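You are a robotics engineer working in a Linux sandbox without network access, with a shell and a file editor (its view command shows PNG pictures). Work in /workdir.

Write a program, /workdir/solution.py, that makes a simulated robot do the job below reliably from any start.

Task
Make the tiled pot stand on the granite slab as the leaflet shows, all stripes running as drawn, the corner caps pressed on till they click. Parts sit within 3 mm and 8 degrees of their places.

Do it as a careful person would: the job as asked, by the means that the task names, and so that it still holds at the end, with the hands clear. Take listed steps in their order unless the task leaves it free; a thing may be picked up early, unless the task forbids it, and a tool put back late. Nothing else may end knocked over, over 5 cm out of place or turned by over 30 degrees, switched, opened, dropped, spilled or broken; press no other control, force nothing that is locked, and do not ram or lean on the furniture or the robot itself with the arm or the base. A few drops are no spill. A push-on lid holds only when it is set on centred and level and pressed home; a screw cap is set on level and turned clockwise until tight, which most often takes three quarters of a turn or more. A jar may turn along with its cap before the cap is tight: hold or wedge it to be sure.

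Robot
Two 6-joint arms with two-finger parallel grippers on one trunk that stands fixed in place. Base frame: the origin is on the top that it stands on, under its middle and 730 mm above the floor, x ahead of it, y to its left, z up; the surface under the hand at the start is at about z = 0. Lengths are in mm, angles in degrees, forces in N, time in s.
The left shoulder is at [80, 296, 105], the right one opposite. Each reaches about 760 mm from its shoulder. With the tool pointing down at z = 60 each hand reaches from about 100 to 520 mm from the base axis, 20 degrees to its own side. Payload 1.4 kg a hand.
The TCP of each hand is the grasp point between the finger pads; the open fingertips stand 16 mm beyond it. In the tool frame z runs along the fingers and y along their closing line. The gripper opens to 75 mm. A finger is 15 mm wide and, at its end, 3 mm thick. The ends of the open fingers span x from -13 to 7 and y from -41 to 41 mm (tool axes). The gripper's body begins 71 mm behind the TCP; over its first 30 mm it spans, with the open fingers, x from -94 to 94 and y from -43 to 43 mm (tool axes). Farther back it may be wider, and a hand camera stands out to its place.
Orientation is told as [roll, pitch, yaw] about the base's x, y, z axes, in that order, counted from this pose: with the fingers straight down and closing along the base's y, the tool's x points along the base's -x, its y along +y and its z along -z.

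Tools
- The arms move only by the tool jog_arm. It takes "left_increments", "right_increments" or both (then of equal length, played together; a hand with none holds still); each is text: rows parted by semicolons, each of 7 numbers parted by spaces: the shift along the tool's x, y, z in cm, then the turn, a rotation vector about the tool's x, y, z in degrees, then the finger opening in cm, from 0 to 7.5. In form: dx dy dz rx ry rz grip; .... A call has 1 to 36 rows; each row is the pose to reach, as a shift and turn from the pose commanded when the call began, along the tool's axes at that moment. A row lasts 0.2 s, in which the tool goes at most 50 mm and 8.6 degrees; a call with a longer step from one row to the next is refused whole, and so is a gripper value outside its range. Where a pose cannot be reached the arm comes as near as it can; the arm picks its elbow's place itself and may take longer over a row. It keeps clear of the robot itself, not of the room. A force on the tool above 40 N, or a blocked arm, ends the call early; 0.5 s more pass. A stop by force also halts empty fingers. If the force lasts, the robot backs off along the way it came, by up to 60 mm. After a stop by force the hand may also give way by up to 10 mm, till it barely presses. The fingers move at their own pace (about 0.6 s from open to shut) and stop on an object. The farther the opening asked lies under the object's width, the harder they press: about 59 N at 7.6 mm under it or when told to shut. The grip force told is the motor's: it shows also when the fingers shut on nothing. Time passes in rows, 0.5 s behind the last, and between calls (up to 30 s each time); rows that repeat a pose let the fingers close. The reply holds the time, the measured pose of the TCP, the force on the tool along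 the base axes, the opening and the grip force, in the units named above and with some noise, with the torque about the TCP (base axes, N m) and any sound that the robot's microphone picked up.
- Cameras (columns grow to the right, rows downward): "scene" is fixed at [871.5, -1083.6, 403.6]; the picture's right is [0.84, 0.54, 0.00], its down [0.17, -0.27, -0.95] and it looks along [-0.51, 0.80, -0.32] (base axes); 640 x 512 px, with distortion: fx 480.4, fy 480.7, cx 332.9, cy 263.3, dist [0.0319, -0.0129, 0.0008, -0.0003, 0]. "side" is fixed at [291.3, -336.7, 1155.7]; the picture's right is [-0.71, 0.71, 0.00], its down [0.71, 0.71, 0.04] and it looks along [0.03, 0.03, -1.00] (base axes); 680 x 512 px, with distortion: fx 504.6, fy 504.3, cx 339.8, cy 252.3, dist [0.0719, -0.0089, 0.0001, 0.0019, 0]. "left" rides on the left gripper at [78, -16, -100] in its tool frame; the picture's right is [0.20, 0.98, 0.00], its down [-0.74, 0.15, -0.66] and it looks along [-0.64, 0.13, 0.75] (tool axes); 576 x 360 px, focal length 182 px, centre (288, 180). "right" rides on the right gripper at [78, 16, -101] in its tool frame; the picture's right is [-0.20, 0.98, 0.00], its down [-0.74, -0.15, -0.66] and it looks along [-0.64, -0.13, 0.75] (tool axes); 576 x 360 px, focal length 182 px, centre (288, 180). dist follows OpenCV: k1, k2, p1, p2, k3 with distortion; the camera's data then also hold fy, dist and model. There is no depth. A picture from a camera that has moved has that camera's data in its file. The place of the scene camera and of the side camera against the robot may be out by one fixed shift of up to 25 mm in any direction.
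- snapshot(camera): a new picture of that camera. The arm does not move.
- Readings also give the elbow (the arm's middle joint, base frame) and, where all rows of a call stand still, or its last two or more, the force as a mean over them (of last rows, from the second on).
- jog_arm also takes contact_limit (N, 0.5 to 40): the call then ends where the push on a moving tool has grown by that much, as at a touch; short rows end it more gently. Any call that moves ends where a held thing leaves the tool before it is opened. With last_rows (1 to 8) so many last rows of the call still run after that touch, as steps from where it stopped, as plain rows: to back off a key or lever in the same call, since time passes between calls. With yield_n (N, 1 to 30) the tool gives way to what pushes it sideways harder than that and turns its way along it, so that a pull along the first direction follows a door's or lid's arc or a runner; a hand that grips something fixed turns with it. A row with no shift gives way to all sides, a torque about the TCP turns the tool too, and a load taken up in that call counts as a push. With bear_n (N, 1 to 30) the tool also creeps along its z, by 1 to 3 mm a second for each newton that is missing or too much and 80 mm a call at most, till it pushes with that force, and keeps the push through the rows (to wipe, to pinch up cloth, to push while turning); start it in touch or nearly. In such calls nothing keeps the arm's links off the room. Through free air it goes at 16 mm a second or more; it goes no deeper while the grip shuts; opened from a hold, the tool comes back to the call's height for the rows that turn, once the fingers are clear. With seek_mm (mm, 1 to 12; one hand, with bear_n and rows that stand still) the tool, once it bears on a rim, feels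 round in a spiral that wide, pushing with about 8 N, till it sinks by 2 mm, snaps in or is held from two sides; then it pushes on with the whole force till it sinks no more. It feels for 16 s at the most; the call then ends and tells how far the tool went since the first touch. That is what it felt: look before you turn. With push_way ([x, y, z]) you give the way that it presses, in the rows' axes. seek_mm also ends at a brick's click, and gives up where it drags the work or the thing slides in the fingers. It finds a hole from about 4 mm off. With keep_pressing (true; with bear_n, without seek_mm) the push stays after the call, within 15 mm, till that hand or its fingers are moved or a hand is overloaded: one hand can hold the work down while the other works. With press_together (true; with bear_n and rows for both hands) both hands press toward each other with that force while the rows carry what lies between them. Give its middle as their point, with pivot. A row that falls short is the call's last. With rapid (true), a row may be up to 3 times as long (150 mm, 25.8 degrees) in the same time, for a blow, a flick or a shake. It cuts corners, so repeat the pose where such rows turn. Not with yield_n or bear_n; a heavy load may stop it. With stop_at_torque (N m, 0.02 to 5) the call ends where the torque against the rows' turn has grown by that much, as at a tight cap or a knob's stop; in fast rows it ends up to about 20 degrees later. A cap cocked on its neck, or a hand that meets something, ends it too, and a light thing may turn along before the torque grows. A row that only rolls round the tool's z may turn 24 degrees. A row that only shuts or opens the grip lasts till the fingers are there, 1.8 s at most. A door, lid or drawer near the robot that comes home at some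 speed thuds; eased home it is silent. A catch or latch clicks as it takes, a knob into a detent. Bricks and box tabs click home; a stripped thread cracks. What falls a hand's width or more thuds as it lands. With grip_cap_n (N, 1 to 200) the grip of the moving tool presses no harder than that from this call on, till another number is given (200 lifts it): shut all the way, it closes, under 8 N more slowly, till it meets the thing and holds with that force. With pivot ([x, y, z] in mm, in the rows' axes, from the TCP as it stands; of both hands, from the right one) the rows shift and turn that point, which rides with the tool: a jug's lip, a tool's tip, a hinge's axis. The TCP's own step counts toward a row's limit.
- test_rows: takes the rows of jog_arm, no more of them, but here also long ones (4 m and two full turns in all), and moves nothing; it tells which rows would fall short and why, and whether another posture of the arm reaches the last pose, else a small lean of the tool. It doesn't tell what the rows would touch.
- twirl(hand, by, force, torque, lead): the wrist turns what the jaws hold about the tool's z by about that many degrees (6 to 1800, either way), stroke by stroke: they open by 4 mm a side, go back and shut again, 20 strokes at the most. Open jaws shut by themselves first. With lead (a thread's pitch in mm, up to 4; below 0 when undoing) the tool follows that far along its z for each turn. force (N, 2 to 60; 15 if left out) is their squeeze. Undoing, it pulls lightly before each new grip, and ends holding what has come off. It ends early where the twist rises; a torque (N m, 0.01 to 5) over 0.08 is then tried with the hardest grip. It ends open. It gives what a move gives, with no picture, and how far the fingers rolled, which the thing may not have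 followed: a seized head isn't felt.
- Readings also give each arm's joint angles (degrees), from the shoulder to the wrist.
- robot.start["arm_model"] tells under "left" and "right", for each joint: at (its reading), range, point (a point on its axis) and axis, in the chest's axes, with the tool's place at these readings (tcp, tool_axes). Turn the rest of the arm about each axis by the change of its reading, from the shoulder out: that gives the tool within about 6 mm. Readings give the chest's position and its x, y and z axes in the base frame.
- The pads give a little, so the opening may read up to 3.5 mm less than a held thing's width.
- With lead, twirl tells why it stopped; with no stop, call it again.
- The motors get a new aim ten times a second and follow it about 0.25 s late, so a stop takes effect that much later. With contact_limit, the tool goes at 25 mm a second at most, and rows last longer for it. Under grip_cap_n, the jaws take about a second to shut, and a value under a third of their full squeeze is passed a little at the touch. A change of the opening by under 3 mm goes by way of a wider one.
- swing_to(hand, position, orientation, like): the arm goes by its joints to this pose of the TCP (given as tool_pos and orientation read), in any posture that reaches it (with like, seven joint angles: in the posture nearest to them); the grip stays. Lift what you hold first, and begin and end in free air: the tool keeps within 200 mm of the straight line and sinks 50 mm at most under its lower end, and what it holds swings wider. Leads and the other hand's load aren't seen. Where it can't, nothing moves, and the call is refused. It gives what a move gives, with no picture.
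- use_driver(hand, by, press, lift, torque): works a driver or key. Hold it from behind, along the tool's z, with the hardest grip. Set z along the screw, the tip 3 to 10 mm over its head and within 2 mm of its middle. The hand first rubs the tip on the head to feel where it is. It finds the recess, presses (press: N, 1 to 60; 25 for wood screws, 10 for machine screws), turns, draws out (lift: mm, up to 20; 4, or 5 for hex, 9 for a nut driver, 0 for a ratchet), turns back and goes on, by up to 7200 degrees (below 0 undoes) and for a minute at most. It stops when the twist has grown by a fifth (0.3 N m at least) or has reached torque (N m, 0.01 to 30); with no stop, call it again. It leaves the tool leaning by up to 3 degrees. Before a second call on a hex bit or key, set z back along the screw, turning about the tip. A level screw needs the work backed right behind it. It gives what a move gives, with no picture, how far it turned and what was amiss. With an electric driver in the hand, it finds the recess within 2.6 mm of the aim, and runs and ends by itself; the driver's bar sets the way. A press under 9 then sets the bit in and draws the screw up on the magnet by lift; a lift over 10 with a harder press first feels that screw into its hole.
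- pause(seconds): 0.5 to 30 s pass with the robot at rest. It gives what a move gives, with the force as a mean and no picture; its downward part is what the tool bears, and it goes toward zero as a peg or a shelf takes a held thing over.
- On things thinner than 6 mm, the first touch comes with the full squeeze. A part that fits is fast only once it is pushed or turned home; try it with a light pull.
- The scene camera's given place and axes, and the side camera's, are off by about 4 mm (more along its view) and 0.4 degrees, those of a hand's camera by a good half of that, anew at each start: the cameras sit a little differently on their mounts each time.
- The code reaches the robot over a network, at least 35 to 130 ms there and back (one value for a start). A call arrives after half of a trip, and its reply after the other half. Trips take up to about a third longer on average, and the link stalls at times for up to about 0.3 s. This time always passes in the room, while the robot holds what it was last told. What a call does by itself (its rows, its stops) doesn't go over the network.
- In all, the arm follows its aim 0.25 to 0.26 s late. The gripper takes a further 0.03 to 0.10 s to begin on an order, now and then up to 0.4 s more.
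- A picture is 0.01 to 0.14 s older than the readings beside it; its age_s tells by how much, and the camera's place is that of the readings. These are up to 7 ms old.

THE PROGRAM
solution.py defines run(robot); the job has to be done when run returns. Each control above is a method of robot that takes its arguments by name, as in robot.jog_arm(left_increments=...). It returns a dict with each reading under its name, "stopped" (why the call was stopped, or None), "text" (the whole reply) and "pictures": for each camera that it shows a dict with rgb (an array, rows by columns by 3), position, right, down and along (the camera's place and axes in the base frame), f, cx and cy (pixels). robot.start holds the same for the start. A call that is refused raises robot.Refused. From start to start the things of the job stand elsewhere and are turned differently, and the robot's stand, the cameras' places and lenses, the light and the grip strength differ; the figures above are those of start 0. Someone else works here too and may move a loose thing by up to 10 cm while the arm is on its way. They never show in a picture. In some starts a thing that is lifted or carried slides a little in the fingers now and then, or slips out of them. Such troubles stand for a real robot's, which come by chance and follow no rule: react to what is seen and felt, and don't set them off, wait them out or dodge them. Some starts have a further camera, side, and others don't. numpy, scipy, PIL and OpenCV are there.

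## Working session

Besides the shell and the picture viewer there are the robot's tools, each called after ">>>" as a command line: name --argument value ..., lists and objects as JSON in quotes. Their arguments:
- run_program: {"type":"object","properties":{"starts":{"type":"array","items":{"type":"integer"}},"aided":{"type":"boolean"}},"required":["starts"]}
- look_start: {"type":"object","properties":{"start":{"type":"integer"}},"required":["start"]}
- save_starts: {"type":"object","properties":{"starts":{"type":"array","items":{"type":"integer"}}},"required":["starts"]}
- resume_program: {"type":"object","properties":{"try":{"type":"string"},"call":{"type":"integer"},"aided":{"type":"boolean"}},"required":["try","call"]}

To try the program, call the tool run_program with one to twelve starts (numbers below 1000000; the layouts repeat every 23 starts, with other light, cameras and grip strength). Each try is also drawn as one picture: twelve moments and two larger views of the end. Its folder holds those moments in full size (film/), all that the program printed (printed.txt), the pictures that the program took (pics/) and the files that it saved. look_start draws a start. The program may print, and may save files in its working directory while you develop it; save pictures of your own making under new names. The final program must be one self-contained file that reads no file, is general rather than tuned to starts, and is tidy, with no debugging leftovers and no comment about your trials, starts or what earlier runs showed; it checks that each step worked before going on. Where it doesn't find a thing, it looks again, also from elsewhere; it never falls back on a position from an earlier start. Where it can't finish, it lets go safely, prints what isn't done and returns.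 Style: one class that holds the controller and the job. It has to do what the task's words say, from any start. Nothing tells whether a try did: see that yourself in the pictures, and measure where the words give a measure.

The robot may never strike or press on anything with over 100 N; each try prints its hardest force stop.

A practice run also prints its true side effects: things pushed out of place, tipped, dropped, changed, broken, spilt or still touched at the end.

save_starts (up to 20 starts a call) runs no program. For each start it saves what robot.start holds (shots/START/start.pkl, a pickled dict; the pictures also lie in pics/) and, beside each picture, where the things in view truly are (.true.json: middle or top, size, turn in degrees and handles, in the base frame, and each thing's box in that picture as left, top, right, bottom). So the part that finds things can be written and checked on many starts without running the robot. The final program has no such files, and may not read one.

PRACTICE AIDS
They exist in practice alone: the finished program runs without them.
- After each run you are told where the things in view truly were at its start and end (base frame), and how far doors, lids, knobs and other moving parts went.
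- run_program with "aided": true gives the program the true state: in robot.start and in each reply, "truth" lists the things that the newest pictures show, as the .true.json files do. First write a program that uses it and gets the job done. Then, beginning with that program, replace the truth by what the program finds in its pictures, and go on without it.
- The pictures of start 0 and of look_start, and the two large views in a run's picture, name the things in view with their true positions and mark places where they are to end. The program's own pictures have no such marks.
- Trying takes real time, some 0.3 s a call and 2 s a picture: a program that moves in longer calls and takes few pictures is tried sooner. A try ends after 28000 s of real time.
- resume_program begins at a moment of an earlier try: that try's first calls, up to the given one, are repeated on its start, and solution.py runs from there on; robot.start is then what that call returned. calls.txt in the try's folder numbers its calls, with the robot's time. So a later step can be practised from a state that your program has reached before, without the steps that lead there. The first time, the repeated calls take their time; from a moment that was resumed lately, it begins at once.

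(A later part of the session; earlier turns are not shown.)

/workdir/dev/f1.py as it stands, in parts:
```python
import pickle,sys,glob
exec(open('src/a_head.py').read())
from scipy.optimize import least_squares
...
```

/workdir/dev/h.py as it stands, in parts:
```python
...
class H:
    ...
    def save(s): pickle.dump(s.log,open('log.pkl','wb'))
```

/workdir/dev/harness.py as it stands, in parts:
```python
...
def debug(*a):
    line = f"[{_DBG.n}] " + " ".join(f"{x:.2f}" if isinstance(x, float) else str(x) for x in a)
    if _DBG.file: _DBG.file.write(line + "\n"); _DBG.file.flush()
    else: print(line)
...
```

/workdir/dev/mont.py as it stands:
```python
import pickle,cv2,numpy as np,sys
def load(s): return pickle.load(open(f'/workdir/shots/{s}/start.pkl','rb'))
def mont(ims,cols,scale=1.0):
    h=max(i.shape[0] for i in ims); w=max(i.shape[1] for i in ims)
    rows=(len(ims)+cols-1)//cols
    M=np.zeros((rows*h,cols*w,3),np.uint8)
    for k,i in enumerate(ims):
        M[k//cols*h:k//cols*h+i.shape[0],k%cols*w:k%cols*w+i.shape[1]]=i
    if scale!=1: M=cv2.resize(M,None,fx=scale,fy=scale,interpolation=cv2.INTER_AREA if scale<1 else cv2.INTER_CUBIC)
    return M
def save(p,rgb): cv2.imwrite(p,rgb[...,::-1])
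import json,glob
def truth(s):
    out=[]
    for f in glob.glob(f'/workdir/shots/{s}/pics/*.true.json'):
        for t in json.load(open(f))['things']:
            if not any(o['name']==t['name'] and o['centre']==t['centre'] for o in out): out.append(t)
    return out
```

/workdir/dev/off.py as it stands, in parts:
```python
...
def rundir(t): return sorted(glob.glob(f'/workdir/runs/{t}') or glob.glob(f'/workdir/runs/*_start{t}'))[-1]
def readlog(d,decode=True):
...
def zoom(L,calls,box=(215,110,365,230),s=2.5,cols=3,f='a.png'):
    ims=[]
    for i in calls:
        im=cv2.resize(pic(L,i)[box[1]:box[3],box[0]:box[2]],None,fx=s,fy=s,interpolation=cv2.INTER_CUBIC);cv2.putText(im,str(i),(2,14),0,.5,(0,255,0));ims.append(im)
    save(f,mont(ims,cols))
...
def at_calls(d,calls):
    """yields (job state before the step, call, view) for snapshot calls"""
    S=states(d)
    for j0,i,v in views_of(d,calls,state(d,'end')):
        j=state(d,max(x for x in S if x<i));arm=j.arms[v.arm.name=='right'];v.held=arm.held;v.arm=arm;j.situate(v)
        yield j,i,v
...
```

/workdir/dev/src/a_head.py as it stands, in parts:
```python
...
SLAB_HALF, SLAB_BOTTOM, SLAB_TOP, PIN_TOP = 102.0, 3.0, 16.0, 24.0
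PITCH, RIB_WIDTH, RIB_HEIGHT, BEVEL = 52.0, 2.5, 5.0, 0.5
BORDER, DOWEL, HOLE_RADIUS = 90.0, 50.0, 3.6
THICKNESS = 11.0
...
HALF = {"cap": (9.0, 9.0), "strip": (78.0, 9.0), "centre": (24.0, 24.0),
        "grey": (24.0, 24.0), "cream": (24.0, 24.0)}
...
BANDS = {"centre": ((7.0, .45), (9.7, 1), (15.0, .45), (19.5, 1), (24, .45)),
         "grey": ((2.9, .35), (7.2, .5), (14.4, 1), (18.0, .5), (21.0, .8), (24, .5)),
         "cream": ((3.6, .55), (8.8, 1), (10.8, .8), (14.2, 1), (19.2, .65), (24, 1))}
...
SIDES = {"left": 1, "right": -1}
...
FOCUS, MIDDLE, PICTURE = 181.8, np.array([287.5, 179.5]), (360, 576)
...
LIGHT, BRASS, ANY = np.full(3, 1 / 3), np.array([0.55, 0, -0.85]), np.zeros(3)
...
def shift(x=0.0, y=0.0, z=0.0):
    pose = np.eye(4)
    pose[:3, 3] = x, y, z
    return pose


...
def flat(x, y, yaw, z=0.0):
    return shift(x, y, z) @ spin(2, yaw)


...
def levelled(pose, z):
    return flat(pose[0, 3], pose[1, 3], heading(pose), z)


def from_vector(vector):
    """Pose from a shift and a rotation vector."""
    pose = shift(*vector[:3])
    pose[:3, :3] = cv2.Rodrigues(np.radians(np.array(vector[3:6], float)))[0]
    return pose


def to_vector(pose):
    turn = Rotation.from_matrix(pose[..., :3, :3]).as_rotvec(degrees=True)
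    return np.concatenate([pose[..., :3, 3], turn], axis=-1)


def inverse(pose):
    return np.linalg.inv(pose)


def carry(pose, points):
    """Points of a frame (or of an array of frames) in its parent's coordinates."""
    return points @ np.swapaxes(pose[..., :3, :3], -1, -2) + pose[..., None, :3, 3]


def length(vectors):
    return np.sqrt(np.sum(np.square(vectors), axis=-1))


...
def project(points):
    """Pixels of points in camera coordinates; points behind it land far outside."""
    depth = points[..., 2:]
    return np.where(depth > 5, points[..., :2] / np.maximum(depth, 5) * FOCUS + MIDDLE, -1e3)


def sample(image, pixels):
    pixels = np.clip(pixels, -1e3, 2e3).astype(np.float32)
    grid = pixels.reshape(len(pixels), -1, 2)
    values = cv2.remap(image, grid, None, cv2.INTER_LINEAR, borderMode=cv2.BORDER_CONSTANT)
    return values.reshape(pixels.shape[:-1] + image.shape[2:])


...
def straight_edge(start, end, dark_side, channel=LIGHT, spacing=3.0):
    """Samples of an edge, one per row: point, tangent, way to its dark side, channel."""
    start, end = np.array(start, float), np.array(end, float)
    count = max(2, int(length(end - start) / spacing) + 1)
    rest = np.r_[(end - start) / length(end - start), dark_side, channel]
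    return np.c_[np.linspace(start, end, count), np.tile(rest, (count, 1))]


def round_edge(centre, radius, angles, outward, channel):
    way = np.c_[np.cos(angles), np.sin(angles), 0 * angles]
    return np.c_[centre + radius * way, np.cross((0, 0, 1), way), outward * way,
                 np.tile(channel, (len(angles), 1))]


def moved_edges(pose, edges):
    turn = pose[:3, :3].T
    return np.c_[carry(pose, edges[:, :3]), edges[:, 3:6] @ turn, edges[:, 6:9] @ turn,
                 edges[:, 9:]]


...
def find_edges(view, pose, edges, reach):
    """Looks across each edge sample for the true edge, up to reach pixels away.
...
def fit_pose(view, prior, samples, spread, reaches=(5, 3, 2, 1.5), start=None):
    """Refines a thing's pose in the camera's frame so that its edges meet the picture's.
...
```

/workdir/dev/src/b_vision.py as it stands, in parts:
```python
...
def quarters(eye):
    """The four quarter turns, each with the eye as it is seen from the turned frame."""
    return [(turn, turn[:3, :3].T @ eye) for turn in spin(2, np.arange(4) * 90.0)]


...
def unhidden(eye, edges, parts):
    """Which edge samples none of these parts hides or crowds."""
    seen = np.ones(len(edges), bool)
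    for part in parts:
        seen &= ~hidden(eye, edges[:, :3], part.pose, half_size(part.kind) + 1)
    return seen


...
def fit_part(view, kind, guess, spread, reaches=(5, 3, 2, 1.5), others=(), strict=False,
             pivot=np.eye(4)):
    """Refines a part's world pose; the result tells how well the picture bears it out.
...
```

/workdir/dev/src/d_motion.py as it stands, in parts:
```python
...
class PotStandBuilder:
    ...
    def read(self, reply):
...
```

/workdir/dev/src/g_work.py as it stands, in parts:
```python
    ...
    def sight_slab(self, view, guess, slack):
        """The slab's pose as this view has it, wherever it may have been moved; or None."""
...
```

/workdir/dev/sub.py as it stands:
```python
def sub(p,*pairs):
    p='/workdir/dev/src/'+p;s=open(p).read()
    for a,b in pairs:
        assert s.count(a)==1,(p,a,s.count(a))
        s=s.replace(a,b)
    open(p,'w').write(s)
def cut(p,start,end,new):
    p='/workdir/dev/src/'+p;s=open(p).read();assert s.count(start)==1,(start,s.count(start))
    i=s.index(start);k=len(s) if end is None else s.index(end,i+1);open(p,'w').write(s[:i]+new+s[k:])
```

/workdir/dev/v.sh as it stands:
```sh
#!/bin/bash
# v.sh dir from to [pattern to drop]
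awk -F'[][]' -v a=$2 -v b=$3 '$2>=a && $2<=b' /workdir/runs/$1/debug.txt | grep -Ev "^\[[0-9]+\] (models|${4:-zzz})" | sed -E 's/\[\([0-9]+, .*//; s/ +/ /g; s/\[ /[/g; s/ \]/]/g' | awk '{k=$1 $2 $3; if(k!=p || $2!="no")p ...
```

View /workdir/dev/a.png

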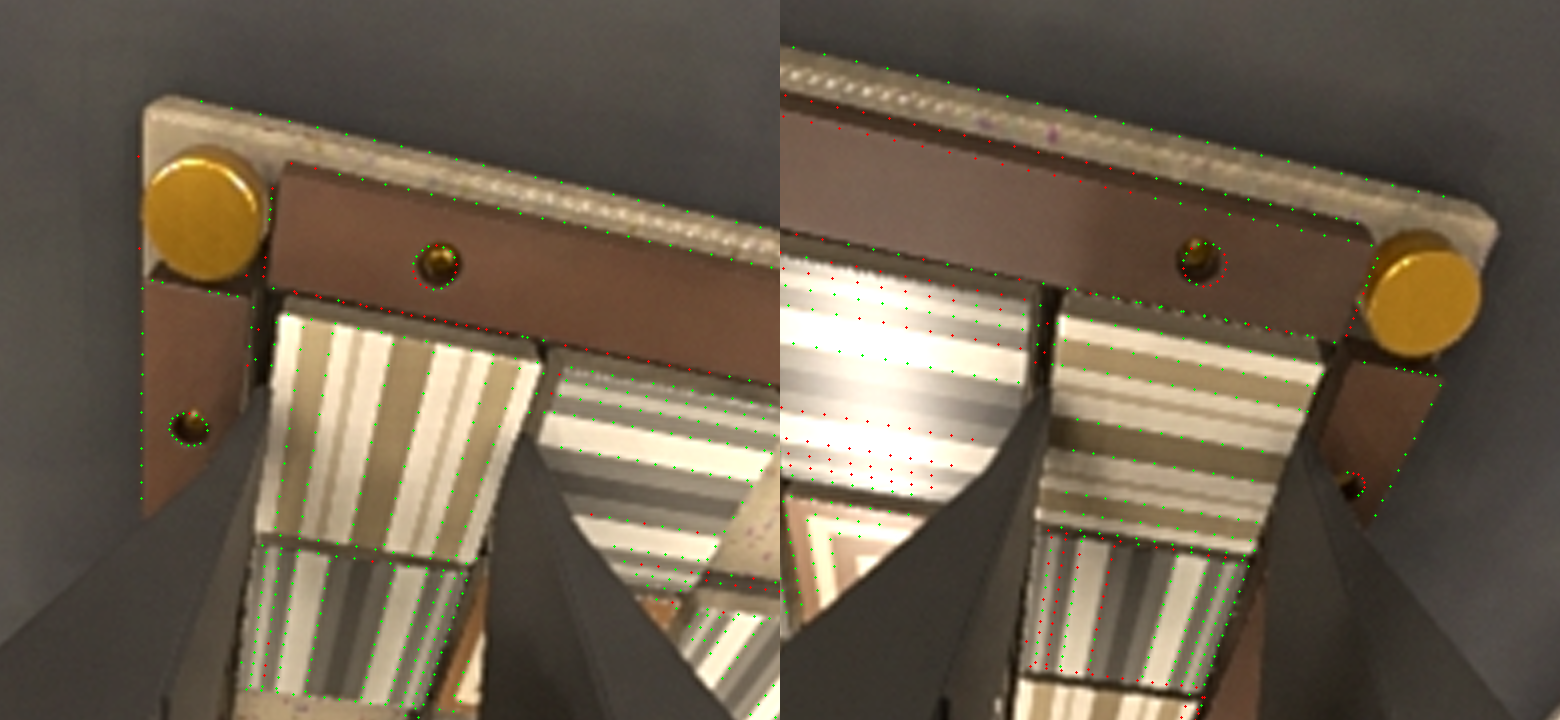

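```bash
cd /workdir/dev; cat > t29.py <<'E'
from off import *
import off; off.debug=lambda *a:0
V=[]
for run,step in (('009_start17',5),('009_start2',5),('009_start4',3),('009_start6',1)):
    d=rundir(run);txt=open(d+'/debug.txt').read()
    calls=[int(m) for m in re.findall(r'\[(\d+)\] slab \[',txt)]
    calls=[c for c in calls if not(run=='009_start2' and 160<c<300) and not (run=='009_start4' and c>225) and not (run=='009_start17' and (c>900 or 110<c<200))][::step]
    L=readlog(d,False);print(run,{(round(p['f'],2),p['cx'],p['cy']) for n,k,r in L if isinstance(r,dict) for c,p in r['pictures'].items() if c in SIDES},len(calls));del L
    for j,i,v in at_calls(d,calls):
        if run=='009_start2': j.placed=[p for p in j.placed if p.kind!='strip' or (j.slab@p.pose)[0,3]>380 or (j.slab@p.pose)[1,3]<-100]
        for p in j.placed: p.pose=p.place
        sl=j.sight_slab(v,j.slab,6)
        if sl is None: continue
        v.image=v.image.astype(np.uint8);v.clear=v.clear.astype(np.uint8)
        V.append((run,i,v,sl,[Record(kind=p.kind,pose=p.place) for p in j.placed]))
        v.arm=None
pickle.dump(V,open('ba.pkl','wb'));print(len(V))
E
python3 t29.py
```

```text
009_start17 {(181.8, 288.0, 180.0)} 39
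009_start2 {(181.8, 288.0, 180.0)} 26
009_start4 {(181.8, 288.0, 180.0)} 14
009_start6 {(181.8, 288.0, 180.0)} 4
83
```

```bash
cd /workdir/dev; cat > t30.py <<'E'
from off import *
import off; off.debug=lambda *a:0
V=pickle.load(open('ba.pkl','rb'))
G=dict(rimN=102,zb=3.5,rimF=101.5,pitch=52,w=1.5,h1=3,r=.4,h2=5.5,border=90,dowel=50,hole=3.6,sT=11,sxF=77.75,sxN=77.75,syF=8.75,syN=8.75,syB=8.75,tT=11,tF=23.75,tN=23.75,bc=1,bg=1,bm=1,capT=11,capR=9)
def edges(G,eye,placed):
    E=[];C=[];O=[]
    def add(e,c,o=-1): E.append(e);C.extend([c]*len(e));O.extend([o]*len(e))
    def se(a,b,d,ch,n): 
        a,b=np.array(a,float),np.array(b,float);return np.c_[np.linspace(a,b,n),np.tile(np.r_[(b-a)/length(b-a),d,ch],(n,1))]
    for turn,(_,ah,hz) in quarters(eye):
        y,z,c=(G['rimN'],G['zb'],'rimN') if ah>102 else (G['rimF'],16,'rimF')
        add(moved_edges(turn,se((-94,y,z),(94,y,z),(0,1,0),LIGHT,38)),c)
        for rib,cell in itertools.product((-1.5,-.5,.5,1.5),(-1,0,1)):
            t=(rib*52+1.5-ah)/(hz-19)
            y,z,c=(G['w'],0,'ribN') if t<0 else (G['w'],G['h1'],'ribS') if t<.44 else (G['r'],G['h2'],'ribR')
            if c!='ribN': pass
            add(moved_edges(turn,se((cell*52-18,rib*G['pitch']+y,16+z),(cell*52+18,rib*G['pitch']+y,16+z),(0,-1,0),LIGHT,7)),c)
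    for o,p in enumerate(placed):
        P=p.pose.copy();P[:2,3]*=G['border']/90 if p.kind in('cap','strip') else G['pitch']/52
        e=carry(inverse(p.pose),eye[None])[0]
        if p.kind=='cap':
            tw=np.arctan2(e[1],e[0]);add(moved_edges(P,round_edge((0,0,G['capT']),G['capR'],tw+np.pi+np.linspace(-1.35,1.35,14),1,BRASS)),'cap',o);continue
        for k,(turn,(_,ah,_)) in enumerate(quarters(e)):
            al,out=HALF[p.kind][::-1] if k%2 else HALF[p.kind];side=(ah-out)*11*FOCUS/length(e)**2
            T=G['sT' if p.kind=='strip' else 'tT'];nm='t' if p.kind!='strip' else 'sx' if k%2 else 'sy'
            n=int(2*al/4)+2
            if side<0 or side>2.5:
                c=nm+('F' if side<0 else 'N');add(moved_edges(P@turn,se((2-al,G[c],T),(al-2,G[c],T),(0,1,0),ANY,n)),c,o)
            if side>0 and nm=='sy' and length((p.pose@turn@shift(y=9))[:2,3])>95: add(moved_edges(P@turn,se((2-al,G['syB'],0),(al-2,G['syB'],0),(0,1,0),ANY,n)),'syB',o)
            b=BANDS.get(p.kind,())
            for (lim,i_),(_,o_) in zip(b,b[1:]):
                if abs(i_-o_)>.25 and (p.kind=='centre' or k%2==0):
                    h=(lim if p.kind=='centre' else al)-2;c={'centre':'bc','grey':'bg','cream':'bm'}[p.kind]
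                    add(moved_edges(P@turn,se((-h,lim*G[c],T),(h,lim*G[c],T),(0,np.sign(i_-o_),0),LIGHT,int(h/2)+1)),c+str(lim),o)
            if p.kind=='strip' and k%2==0: add(moved_edges(P@turn,round_edge((G['dowel'],0,T),G['hole'],np.arange(18)*np.pi/9,-1,ANY)),'hole',o)
    return np.vstack(E),np.array(C),np.array(O)
def run(G,free,prior):
    keys=list(free);poses={};offs={};
    for it in range(5):
        pk={}
        for run_,i,v,sl,pl in V:
            for p in pl:
                if p.kind!='cap': pk.setdefault((run_,tuple(p.pose[:2,3].round())),len(pk))
        n=len(keys)+3*len(pk);H=np.zeros((n,n));g=np.zeros(n);res={}
        for run_,i,v,sl,pl in V:
            vv=Record(image=v.image.astype(np.float32),clear=v.clear.astype(np.float32))
            P,sw=poses.get((run_,i),(inverse(v.camera)@sl,0.));eye=inverse(P)[:3,3]
            idx=[pk.get((run_,tuple(p.pose[:2,3].round())),-1) for p in pl]
            def model(G,d=np.zeros(3)):
                E,C,O=edges(G,eye,pl)
                for o,p in enumerate(pl):
                    if idx[o]>=0:
                        f=offs.get(idx[o],np.zeros(3))+d;M=shift(*p.pose[:3,3])@flat(*f)@shift(*-p.pose[:3,3]);E[O==o,:3]=carry(M,E[O==o,:3])
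                return E,C,O
            E,C,O=model(G);ok=np.ones(len(E),bool)
            for o,p in enumerate(pl): ok&=(O==o)|unhidden(eye,E,[p])
            if v.held is not None: ok&=unhidden(eye,E,[Record(kind=v.held.kind,pose=inverse(sl)@v.tool@v.held.pose)])
            E2=np.c_[E,np.arange(len(E))][ok]
            e,px,nr,fd=find_edges(vv,P,E2,(3,2,1.5,1.5,1.5)[it]);k=e[fd,12].astype(int);px,nr=px[fd],nr[fd]
            def r(E,P,sw): return np.sum((project(carry(P,E[k,:3]))-px)*nr,1)+sw
            r0=r(E,P,sw);Jp=np.c_[np.transpose([(r(E,P@from_vector(s),sw)-r0)/.01 for s in .01*np.eye(6)]),np.ones(len(k))]
            Jg=np.zeros((len(k),n))
            for a,key in enumerate(keys): Jg[:,a]=(r(model({**G,key:G[key]+.001})[0],P,sw)-r0)/.001
            for a in range(3):
                dd=(r(model(G,.01*np.eye(3)[a])[0],P,sw)-r0)/.01
                for o in range(len(pl)):
                    if idx[o]>=0: Jg[O[k]==o,len(keys)+3*idx[o]+a]=dd[O[k]==o]
            w=1/(1+(r0/.4)**2)/.5**2
            A=(Jp.T*w)@Jp+np.diag([1e-2]*6+[100]);B=(Jp.T*w)@Jg;b=(Jp.T*w)@r0+np.r_[np.zeros(6),100*sw]
            H+=(Jg.T*w)@Jg-B.T@np.linalg.solve(A,B);g+=(Jg.T*w)@r0-B.T@np.linalg.solve(A,b)
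            v.sol=(P,sw,A,B,b)
            for c in set(C[k]): res.setdefault(c,[]).extend(r0[C[k]==c])
        pr=np.r_[[1/prior.get(k,1)**2 for k in keys],np.tile([1/.3**2,1/.3**2,1/.3**2],len(pk))]*30
        cur=np.r_[[G[k]-G0[k] for k in keys],np.concatenate([offs.get(a,np.zeros(3)) for a in range(len(pk))])]
        x=-np.linalg.solve(H+np.diag(pr),g+pr*cur)
        for a,key in enumerate(keys): G[key]+=x[a]
        for a in range(len(pk)): offs[a]=offs.get(a,np.zeros(3))+x[len(keys)+3*a:][:3]
        for run_,i,v,sl,pl in V:
            P,sw,A,B,b=v.sol;dx=-np.linalg.solve(A,b+B@x);poses[run_,i]=(P@from_vector(dx),sw+dx[6])
    print({k:round(float(G[k]),3) for k in keys})
    print({str(c):(len(r),round(float(np.median(r)),2),round(float(np.median(np.abs(r-np.median(r)))),2)) for c,r in sorted(res.items())})
    print([(k[0][9:],int(k[1][0]),int(k[1][1]),offs[a].round(1).tolist()) for k,a in pk.items()])
G0=dict(G)
run(G,[k for k in G if k not in('pitch',)],dict(bc=.03,bg=.03,bm=.03))
E
time python3 t30.py
```

```text
{'rimN': 101.999, 'zb': 3.333, 'rimF': 101.367, 'w': 1.406, 'h1': 2.845, 'r': -0.013, 'h2': 5.615, 'border': 89.556, 'dowel': 50.031, 'hole': 3.371, 'sT': 10.59, 'sxF': 77.968, 'sxN': 77.909, 'syF': 9.212, 'syN': 8.99, 'syB': 8.902, 'tT': 10.863, 'tF': 23.943, 'tN': 24.0, 'bc': 1.004, 'bg': 1.02, 'bm': 1.012, 'capT': 11.099, 'capR': 9.089}
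{'bc15.0': (822, 0.11, 0.08), 'bc19.5': (1053, 0.05, 0.09), 'bc7.0': (360, -0.7, 0.21), 'bc9.7': (478, -0.19, 0.09), 'bg14.4': (1574, 0.0, 0.08), 'bg18.0': (1616, 0.15, 0.09), 'bg21.0': (1554, 0.16, 0.09), 'bg7.2': (1540, 0.11, 0.08), 'bm14.2': (20, -0.79, 0.18), 'cap': (1623, 0.04, 0.38), 'hole': (2481, -0.08, 0.23), 'ribN': (6375, -0.04, 0.11), 'ribR': (3726, -0.01, 0.1), 'ribS': (2173, 0.0, 0.17), 'rimF': (2197, 0.04, 0.13), 'rimN': (1378, -0.0, 0.07), 'sxF': (496, -0.08, 0.25), 'sxN': (50, -0.01, 0.18), 'syB': (260, -0.01, 0.1), 'syF': (3255, -0.01, 0.12), 'syN': (2709, -0.04, 0.11), 'tF': (3210, 0.02, 0.19), 'tN': (948, -0.03, 0.23)}
[('17', -90, 0, [0.2, -0.2, -0.1]), ('17', 0, 90, [-0.0, -0.2, 0.0]), ('17', 0, -90, [0.1, -0.3, -0.0]), ('17', 90, 0, [0.3, -0.3, 0.0]), ('17', 0, 0, [-0.5, -0.3, 0.0]), ('17', -52, 0, [0.1, 0.1, -0.1]), ('17', 0, 52, [-0.3, 0.3, 0.1]), ('17', 0, -52, [0.1, 0.4, 0.0]), ('17', 52, 0, [0.3, 0.3, 0.0]), ('17', -52, 52, [0.2, 0.1, 0.0]), ('17', -52, -52, [0.0, 0.0, 0.0]), ('2', 90, 0, [-0.3, -0.1, -0.0]), ('2', 0, -90, [-0.3, 0.1, 0.0]), ('2', 0, 0, [0.3, 0.1, 0.0]), ('2', 0, 52, [-0.3, -0.3, 0.1]), ('2', 0, -52, [-0.0, -0.2, -0.1]), ('4', 0, 90, [-0.0, 0.0, -0.0]), ('4', -90, 0, [0.0, 0.0, -0.0])]
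real	5m35.131s
user	5m39.070s
sys	0m0.656s
```

```bash
cd /workdir/dev; python3 - <<'E'
from sub import *
sub('a_head.py',
("PITCH, RIB_WIDTH, RIB_HEIGHT, BEVEL = 52.0, 2.5, 5.0, 0.5\nBORDER, DOWEL, HOLE_RADIUS = 90.0, 50.0, 3.6",
 "PITCH, RIB_HALF, RIB_WALL, RIB_RIDGE, BEVEL = 52.0, 1.4, 2.9, 5.6, 0.6\nBORDER, DOWEL, HOLE_RADIUS = 89.5, 50.0, 3.4"))
E
cat > t31.py <<'E'
from off import *
import off; off.debug=lambda *a:0
off.RIB_HEIGHT=5;off.RIB_WIDTH=2.5
prof={}
def outline_edges(eye,P):
    E=[]
    for turn,(_,ah,_) in quarters(eye): 
        side=(ah-24)*11*FOCUS/length(eye)**2
        if side<0 or side>2.5: E.append(moved_edges(turn,straight_edge((-22,24,11),(22,24,11),(0,1,0),ANY,2)))
        if side>0: E.append(moved_edges(turn,straight_edge((-22,24,0),(22,24,0),(0,1,0),ANY,2)))
    return np.vstack(E)
for run in('009_start17','009_start2'):
    d=rundir(run);txt=open(d+'/debug.txt').read()
    calls={int(m):k for m,k in re.findall(r'\[(\d+)\] part (centre|grey|cream) ',txt)}
    for j,i,v in at_calls(d,list(calls)):
        kind=calls[i];c=[p for p in j.parts if p.kind==kind and p.pose[2,3]<5]
        p=min(c,key=lambda p:length((p.pose-v.tool)[:2,3]))
        f=fit_part(v,kind,levelled(p.pose,0),(6,6,2,.4,.4,6),(8,4,2.5,1.5))
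        if f.share<.7 or f.likeness<.7: continue
        P=inverse(v.camera)@f.pose;g=fit_pose(v,P,outline_edges(inverse(P)[:3,3],P),(3,3,5,.3,.3,3),(2,1.5))
        ys=np.arange(-27,27.01,.1);xs=np.linspace(-4,4,9) if kind=='centre' else np.linspace(-18,18,19)
        px=project(carry(g.pose,np.stack(np.broadcast_arrays(xs[:,None],ys[None],11.),-1)))
        ok=(sample(v.clear,px)>.99).all(1)
        if ok.sum()<3: continue
        s=sample(v.image,px).mean(-1)[ok].mean(0);s/=np.percentile(s,90);prof.setdefault(kind,[]).append(s)
        print(kind,i,round(g.share,2),to_vector(inverse(P)@g.pose)[:3],end=' | ')
im=np.full((600,1100,3),255,np.uint8)
for k,(kind,S) in enumerate(prof.items()):
    S=np.array(S);m=np.median(np.r_[S,S[:,::-1]],0);dg=np.gradient(cv2.GaussianBlur(m[None],(0,0),2)[0])
    pk=[(round(float(ys[a]),1),round(float(dg[a]*10),2)) for a in range(271,len(ys)-1) if abs(dg[a])>.004 and abs(dg[a])>=max(abs(dg[a-1]),abs(dg[a+1]))]
    print('\n',kind,len(S),pk)
    for s in S: cv2.polylines(im,[np.c_[np.arange(len(s))*2,200*k+195-s*160].astype(np.int32)],False,(180,180,180))
    cv2.polylines(im,[np.c_[np.arange(len(m))*2,200*k+195-m*160].astype(np.int32)],False,(255,0,0),2)
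save('a.png',im)
E
python3 t31.py | sed 's/  */ /g'
```

```text
centre 453 0.99 [ 0.87 0.08 -1.16] | centre 455 1.0 [ 1.1 0.1 -0.92] | grey 468 1.0 [ 0.26 -1.19 -2.76] | grey 470 0.98 [ 0.32 -1.33 -2.12] | grey 483 1.0 [-0.29 1.51 -3.29] | grey 493 1.0 [ 0.36 -1.15 -2.77] | grey 496 0.9 [ 0.33 -1.24 -2.06] | grey 499 0.99 [ 0.31 -1.2 -2.62] | grey 501 0.97 [ 0.3 -1.08 -2.1 ] | grey 503 0.99 [ 0.29 -0.92 -1.85] | grey 516 0.9 [ 0.37 -1.47 -2.41] | grey 518 0.96 [ 0.22 -1.43 -1.3 ] | grey 520 0.97 [ 0.24 -1.49 -1.36] | grey 533 0.91 [-0.24 1.99 -2.4 ] | grey 544 0.77 [-0.18 -1.18 -1.72] | grey 550 0.88 [-0.97 -0.21 -3.21] | grey 552 0.99 [-1.15 -0.29 -2.82] | grey 627 0.97 [ 0.27 -1.5 -2.45] | grey 632 1.0 [ 0.31 -1.29 -2.85] | grey 634 0.99 [ 0.37 -1.39 -2.27] | Traceback (most recent call last):
  File "/workdir/dev/t31.py", line 17, in <module>
    p=min(c,key=lambda p:length((p.pose-v.tool)[:2,3]))
ValueError: min() iterable argument is empty
```

View /workdir/dev/a.png

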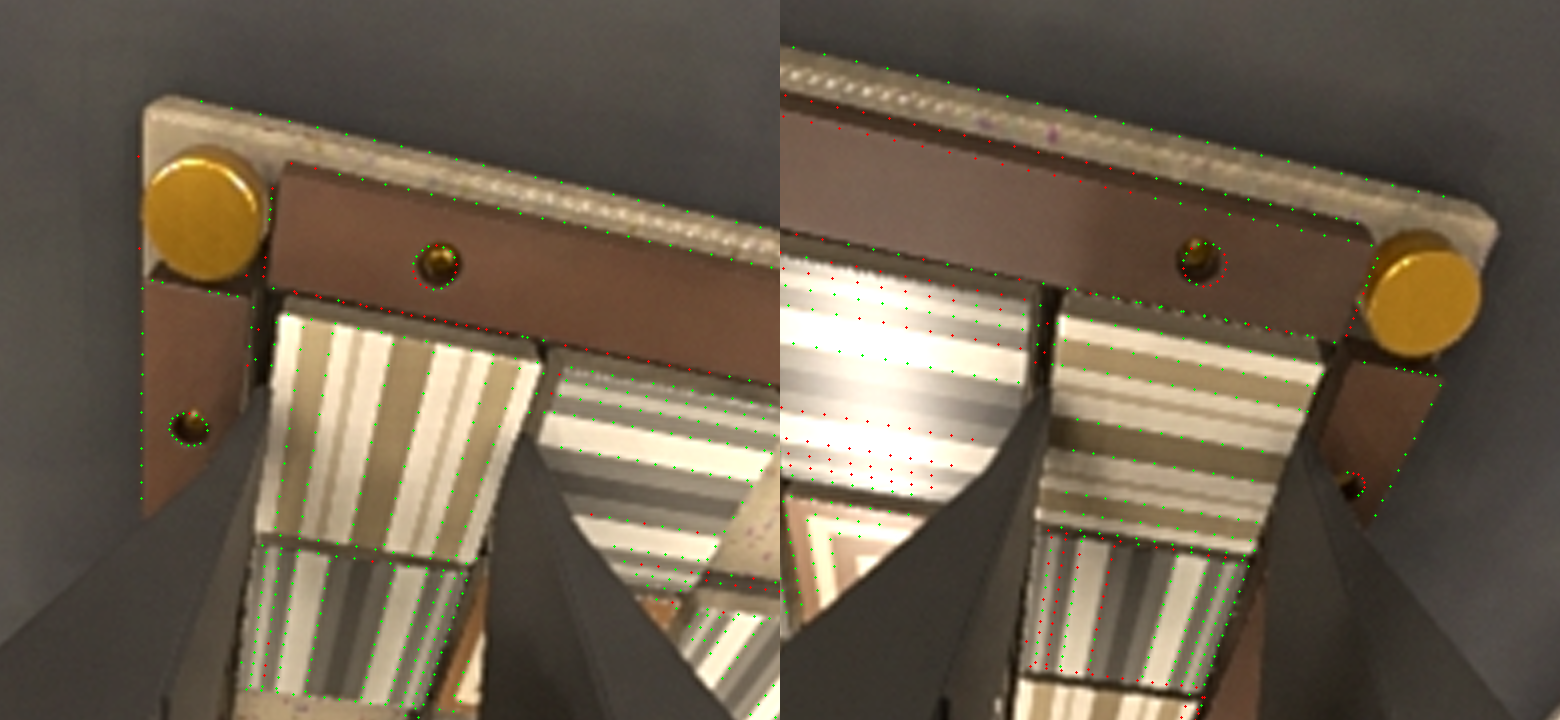

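```bash
cd /workdir/dev; sed -i 's/        p=min(c,key/        if not c: continue\n        p=min(c,key/; s/print(kind,i,round(g.share,2).*/prof.setdefault("d"+kind,[]).append(to_vector(inverse(P)@g.pose)[2])/; s/^im=np.full/print({k:np.median(prof.pop(k)) for k in list(prof) if k[0]=="d"})\nim=np.full/' t31.py; python3 t31.py | sed 's/  */ /g'
```

```text
{'dcentre': np.float64(-1.0431706370776865), 'dgrey': np.float64(-2.2710668005211687), 'dcream': np.float64(-2.7894069449652648)}

 centre 8 [(6.7, 0.42), (9.7, -0.41), (15.2, 0.43), (19.4, -0.4), (24.2, -0.23)]

 grey 35 [(2.7, 0.11), (7.8, 0.28), (14.5, -0.28), (18.8, 0.17), (20.9, -0.19), (24.0, -0.13)]

 cream 26 [(3.9, 0.29), (8.9, -0.14), (11.0, 0.13), (14.5, -0.21), (20.2, 0.23), (24.1, -0.46)]
```

View /workdir/dev/a.png

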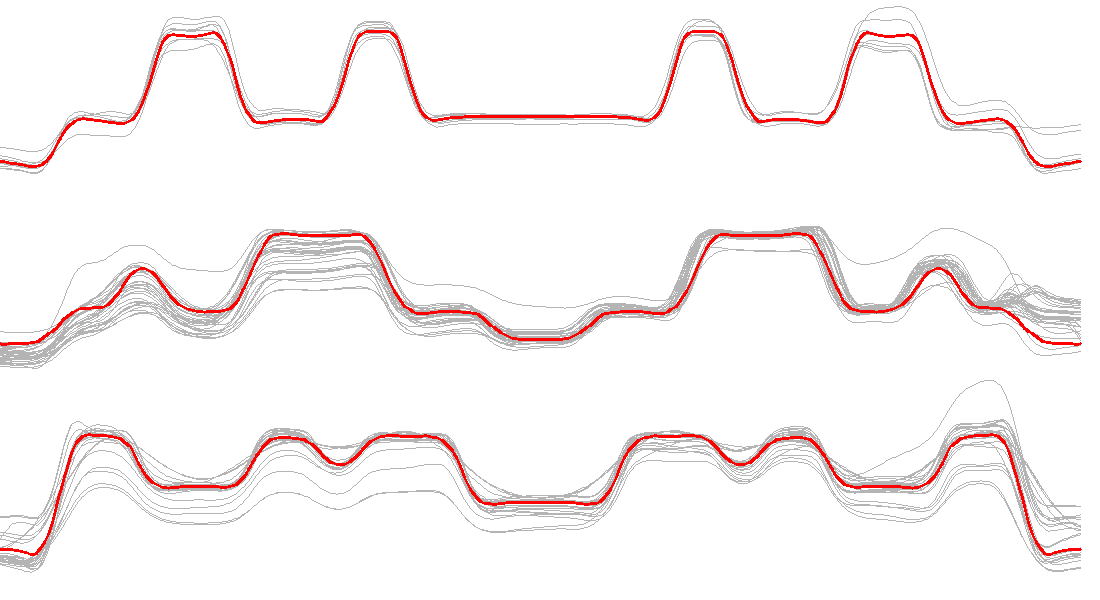

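```bash
cd /workdir/dev; python3 - <<'E'
from off import *
for run in ('009_start2','009_start17','009_start4'):
    d=rundir(run);L=readlog(d,False);txt=open(d+'/debug.txt').read();out=[]
    for m in re.findall(r'\[(\d+)\] closed',txt):
        i=int(m);a='left' if 'left_increments' in L[i][1] else 'right'
        p0,p1=(np.array(L[k][2][a+'_tool_pos']) for k in (i-2,i));out.append((i,(p1-p0).round(1).tolist()))
        if i==301 and run=='009_start2': print(L[i][1]);print([ (L[k][2][a+'_joint angles'],L[k][2][a+'_ft_force']) for k in (i-2,i)])
    print(out)
E
```

```text
{'right_increments': '-0.0719 0.0515 -0.5665 -0.6599 -0.2206 -0.5616 6.8000;-0.0719 0.0515 -0.5665 -0.6599 -0.2206 -0.5616 6.8000;-0.0719 0.0515 -0.5665 -0.6599 -0.2206 -0.5616 4.0000;-0.0719 0.0515 -0.5665 -0.6599 -0.2206 -0.5616 4.0000'}
[([33.0, 49.5, 0.0, 55.2, 59.3, 90.5, -0.5], [0.8, -0.1, 0.9]), ([33.0, 49.4, 0.0, 56.2, 59.0, 90.5, -0.6], [2.4, 0.6, 2.1])]
[(56, [-0.3, 0.0, 0.3]), (73, [0.0, 0.4, 0.3]), (88, [-1.1, -0.2, -1.0]), (105, [0.1, -0.4, 0.8]), (126, [-0.7, 0.5, 0.3]), (141, [-0.5, -0.4, 0.1]), (210, [-0.1, -0.7, 3.1]), (237, [4.2, 0.2, -1.5]), (262, [2.8, 0.1, 0.4]), (271, [-0.2, 0.8, 1.8]), (301, [-2.2, -1.4, -3.8]), (378, [-0.2, 0.2, 0.3]), (394, [0.1, 0.2, 0.2]), (409, [0.5, 1.0, 0.1]), (443, [0.2, 0.2, 0.2]), (482, [-0.1, 0.5, 0.1]), (524, [-0.6, 0.5, 0.0]), (562, [-0.2, 0.0, 0.0]), (600, [-0.5, 0.2, -0.2])]
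[(63, [0.5, -0.6, 0.2]), (78, [0.3, -0.4, 0.2]), (95, [-0.2, -0.8, 0.2]), (124, [-1.7, 0.7, 1.9]), (197, [-0.3, -0.2, -0.1]), (218, [0.0, 0.2, 0.3]), (268, [0.2, -1.5, 0.7]), (290, [0.2, 0.7, -0.2]), (309, [0.9, -0.2, 0.9]), (324, [0.3, -0.5, -0.2]), (340, [-0.1, 0.5, 0.3]), (349, [-1.2, 0.6, 0.3]), (360, [1.2, 0.3, 1.5]), (382, [0.1, 0.3, -0.3]), (401, [1.0, 0.2, 1.6]), (440, [-0.3, -0.9, 0.2]), (456, [0.0, 0.0, 0.2]), (471, [-0.4, 0.1, 0.0]), (504, [0.0, 0.5, 0.2]), (521, [0.0, 0.5, 0.3]), (553, [0.0, 0.1, 0.2]), (635, [-0.3, 0.3, 0.2]), (699, [-0.1, 0.1, 0.0]), (768, [-0.5, 0.4, 0.0]), (822, [-0.3, 0.1, 0.0]), (839, [0.2, -0.4, 0.2]), (856, [0.2, 0.3, 0.3]), (927, [0.0, 0.1, 0.1]), (994, [-0.1, 0.0, 0.2]), (1073, [0.0, 0.1, 0.1]), (1141, [-0.1, -0.5, 0.3])]
[(58, [-0.4, 0.1, 0.3]), (73, [0.0, 0.0, 0.2]), (90, [0.3, 0.2, 0.5]), (107, [0.0, 0.0, 0.5]), (128, [0.1, -0.3, 0.4]), (147, [-0.3, 0.0, 0.4]), (164, [0.0, 0.3, 0.7]), (183, [-0.1, -0.3, 0.3]), (200, [0.0, 0.2, 0.4]), (217, [-0.3, -0.8, 0.1]), (232, [0.1, -0.7, 0.0]), (270, [-0.2, -0.9, -0.5]), (279, [0.1, -4.1, 0.5]), (292, [-0.5, -3.7, 1.6]), (299, [0.0, -1.8, -0.6]), (368, [1.1, -0.2, 2.4]), (387, [-0.2, 0.0, 0.6])]
```

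```bash
cd /workdir/dev; python3 - <<'E'
from off import *
d=rundir('009_start17');L=readlog(d,False)
zoom(L,[100,102,105,109,131,153,225,229,237,247,258,261],box=(238,120,338,210),s=3.5,cols=4)
E
./v.sh 009_start17 95 105 'slab \['; ./v.sh 009_start17 218 229 'slab \[|descend'
```

```text
[95] closed 17.70
[98] held [-0.3 -0.45 -0.18 0.05 -0.6 -0.09] 0.96 [-0.1 -0.45 -0.19 0.08 -1.54 -0.07] 0.96 1.00
[98] MISS cap 0 [-1.51 -3.42 25.43 0.34 0.3 -0.01] [-0.7 -1.2 -0.5]
[99] descend [0.11 0.15 -0.52 -0.12 0.19 -0.04] [0.21 0.62 0.72 0.69 0.56 0.49] [0.2 -0.6 -0.3]
[100] held [-0.17 -0.46 -0.36 0.08 -0.36 -0.13] 0.96 [0.32 -0.38 -0.83 0.12 -0.96 -0.09] 0.88 1.00
[100] MISS cap 1 [-2.17 -0.56 11.14 0.25 0.3 0.06] [0.2 -0.6 -0.3]
[101] descend [-0.06 0.19 0.73 0.9 -0.14 -0.26] [0.28 0.71 0.41 0.62 0.67 0.46] [-0.6 -1. 7.7]
[102] held [-0.09 -0.37 -0.46 0.06 -0.45 -0.11] 0.96 [0.38 -0.3 -0.99 0.12 -1.02 -0.09] 0.96 1.00
[102] MISS cap 2 [-0.56 -0.14 5.43 0.13 -0.2 -0.22] [-0.6 -1. 7.7]
[103] opened 25.50
[105] JUDGE cap [2.31 -2.97 -1.71 -3.28 -3.98 -0.] 0.68 1.00 False
[105] choose cap left [251.98 141.5] tilt 0.00 -95.88
[218] closed 17.70
[221] held [-1.22 0.65 -0.08 -0.01 -1.01 0.05] 1.00 [-1.08 0.68 0.05 -0. -2.09 0.02] 1.00 1.00
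[221] MISS cap 0 [-1.92 -0.68 28.08 0.54 -0.24 -0.01] [2.3 -1.3 0.5]
[223] held [-1.16 0.59 0.06 -0.03 -0.78 0.09] 0.96 [-1.22 0.65 0.37 -0.05 -1.53 0.07] 0.96 1.00
[223] MISS cap 1 [-0.98 2.73 9.95 0.38 0.61 0.24] [-0.8 1.1 0.]
[225] held [-1.21 0.62 0.07 -0.03 -0.73 0.09] 0.96 [-1.32 0.68 0.43 -0.05 -1.36 0.06] 0.93 1.00
[225] MISS cap 2 [-0.5 -0.6 5.66 -0.1 -0.2 -0.06] [-2.4 2.3 7.7]
[227] held [-1.19 0.58 0.06 -0.02 -0.66 0.06] 0.89 [-1.31 0.63 0.38 -0.01 -1.17 0.02] 0.89 1.00
[227] MISS cap 3 [-0.12 -0.93 5.56 -0.01 -0.35 0.22] [-2.5 1.1 8.7]
[228] stopped left stopped in row 3 (left hand): it sank and bears again, or is held from two sides; the commanded pose is now the measured one []
[229] held [-1.35 0.68 0.14 -0.03 -0.62 0.07] 1.00 [-1.46 0.72 0.56 -0.05 -1.42 0.07] 1.00 1.00
[229] MISS cap 4 [2.94 -2.96 -0.97 -0.75 -1.36 0.25] [-0.3 -0.2 1.2]
```

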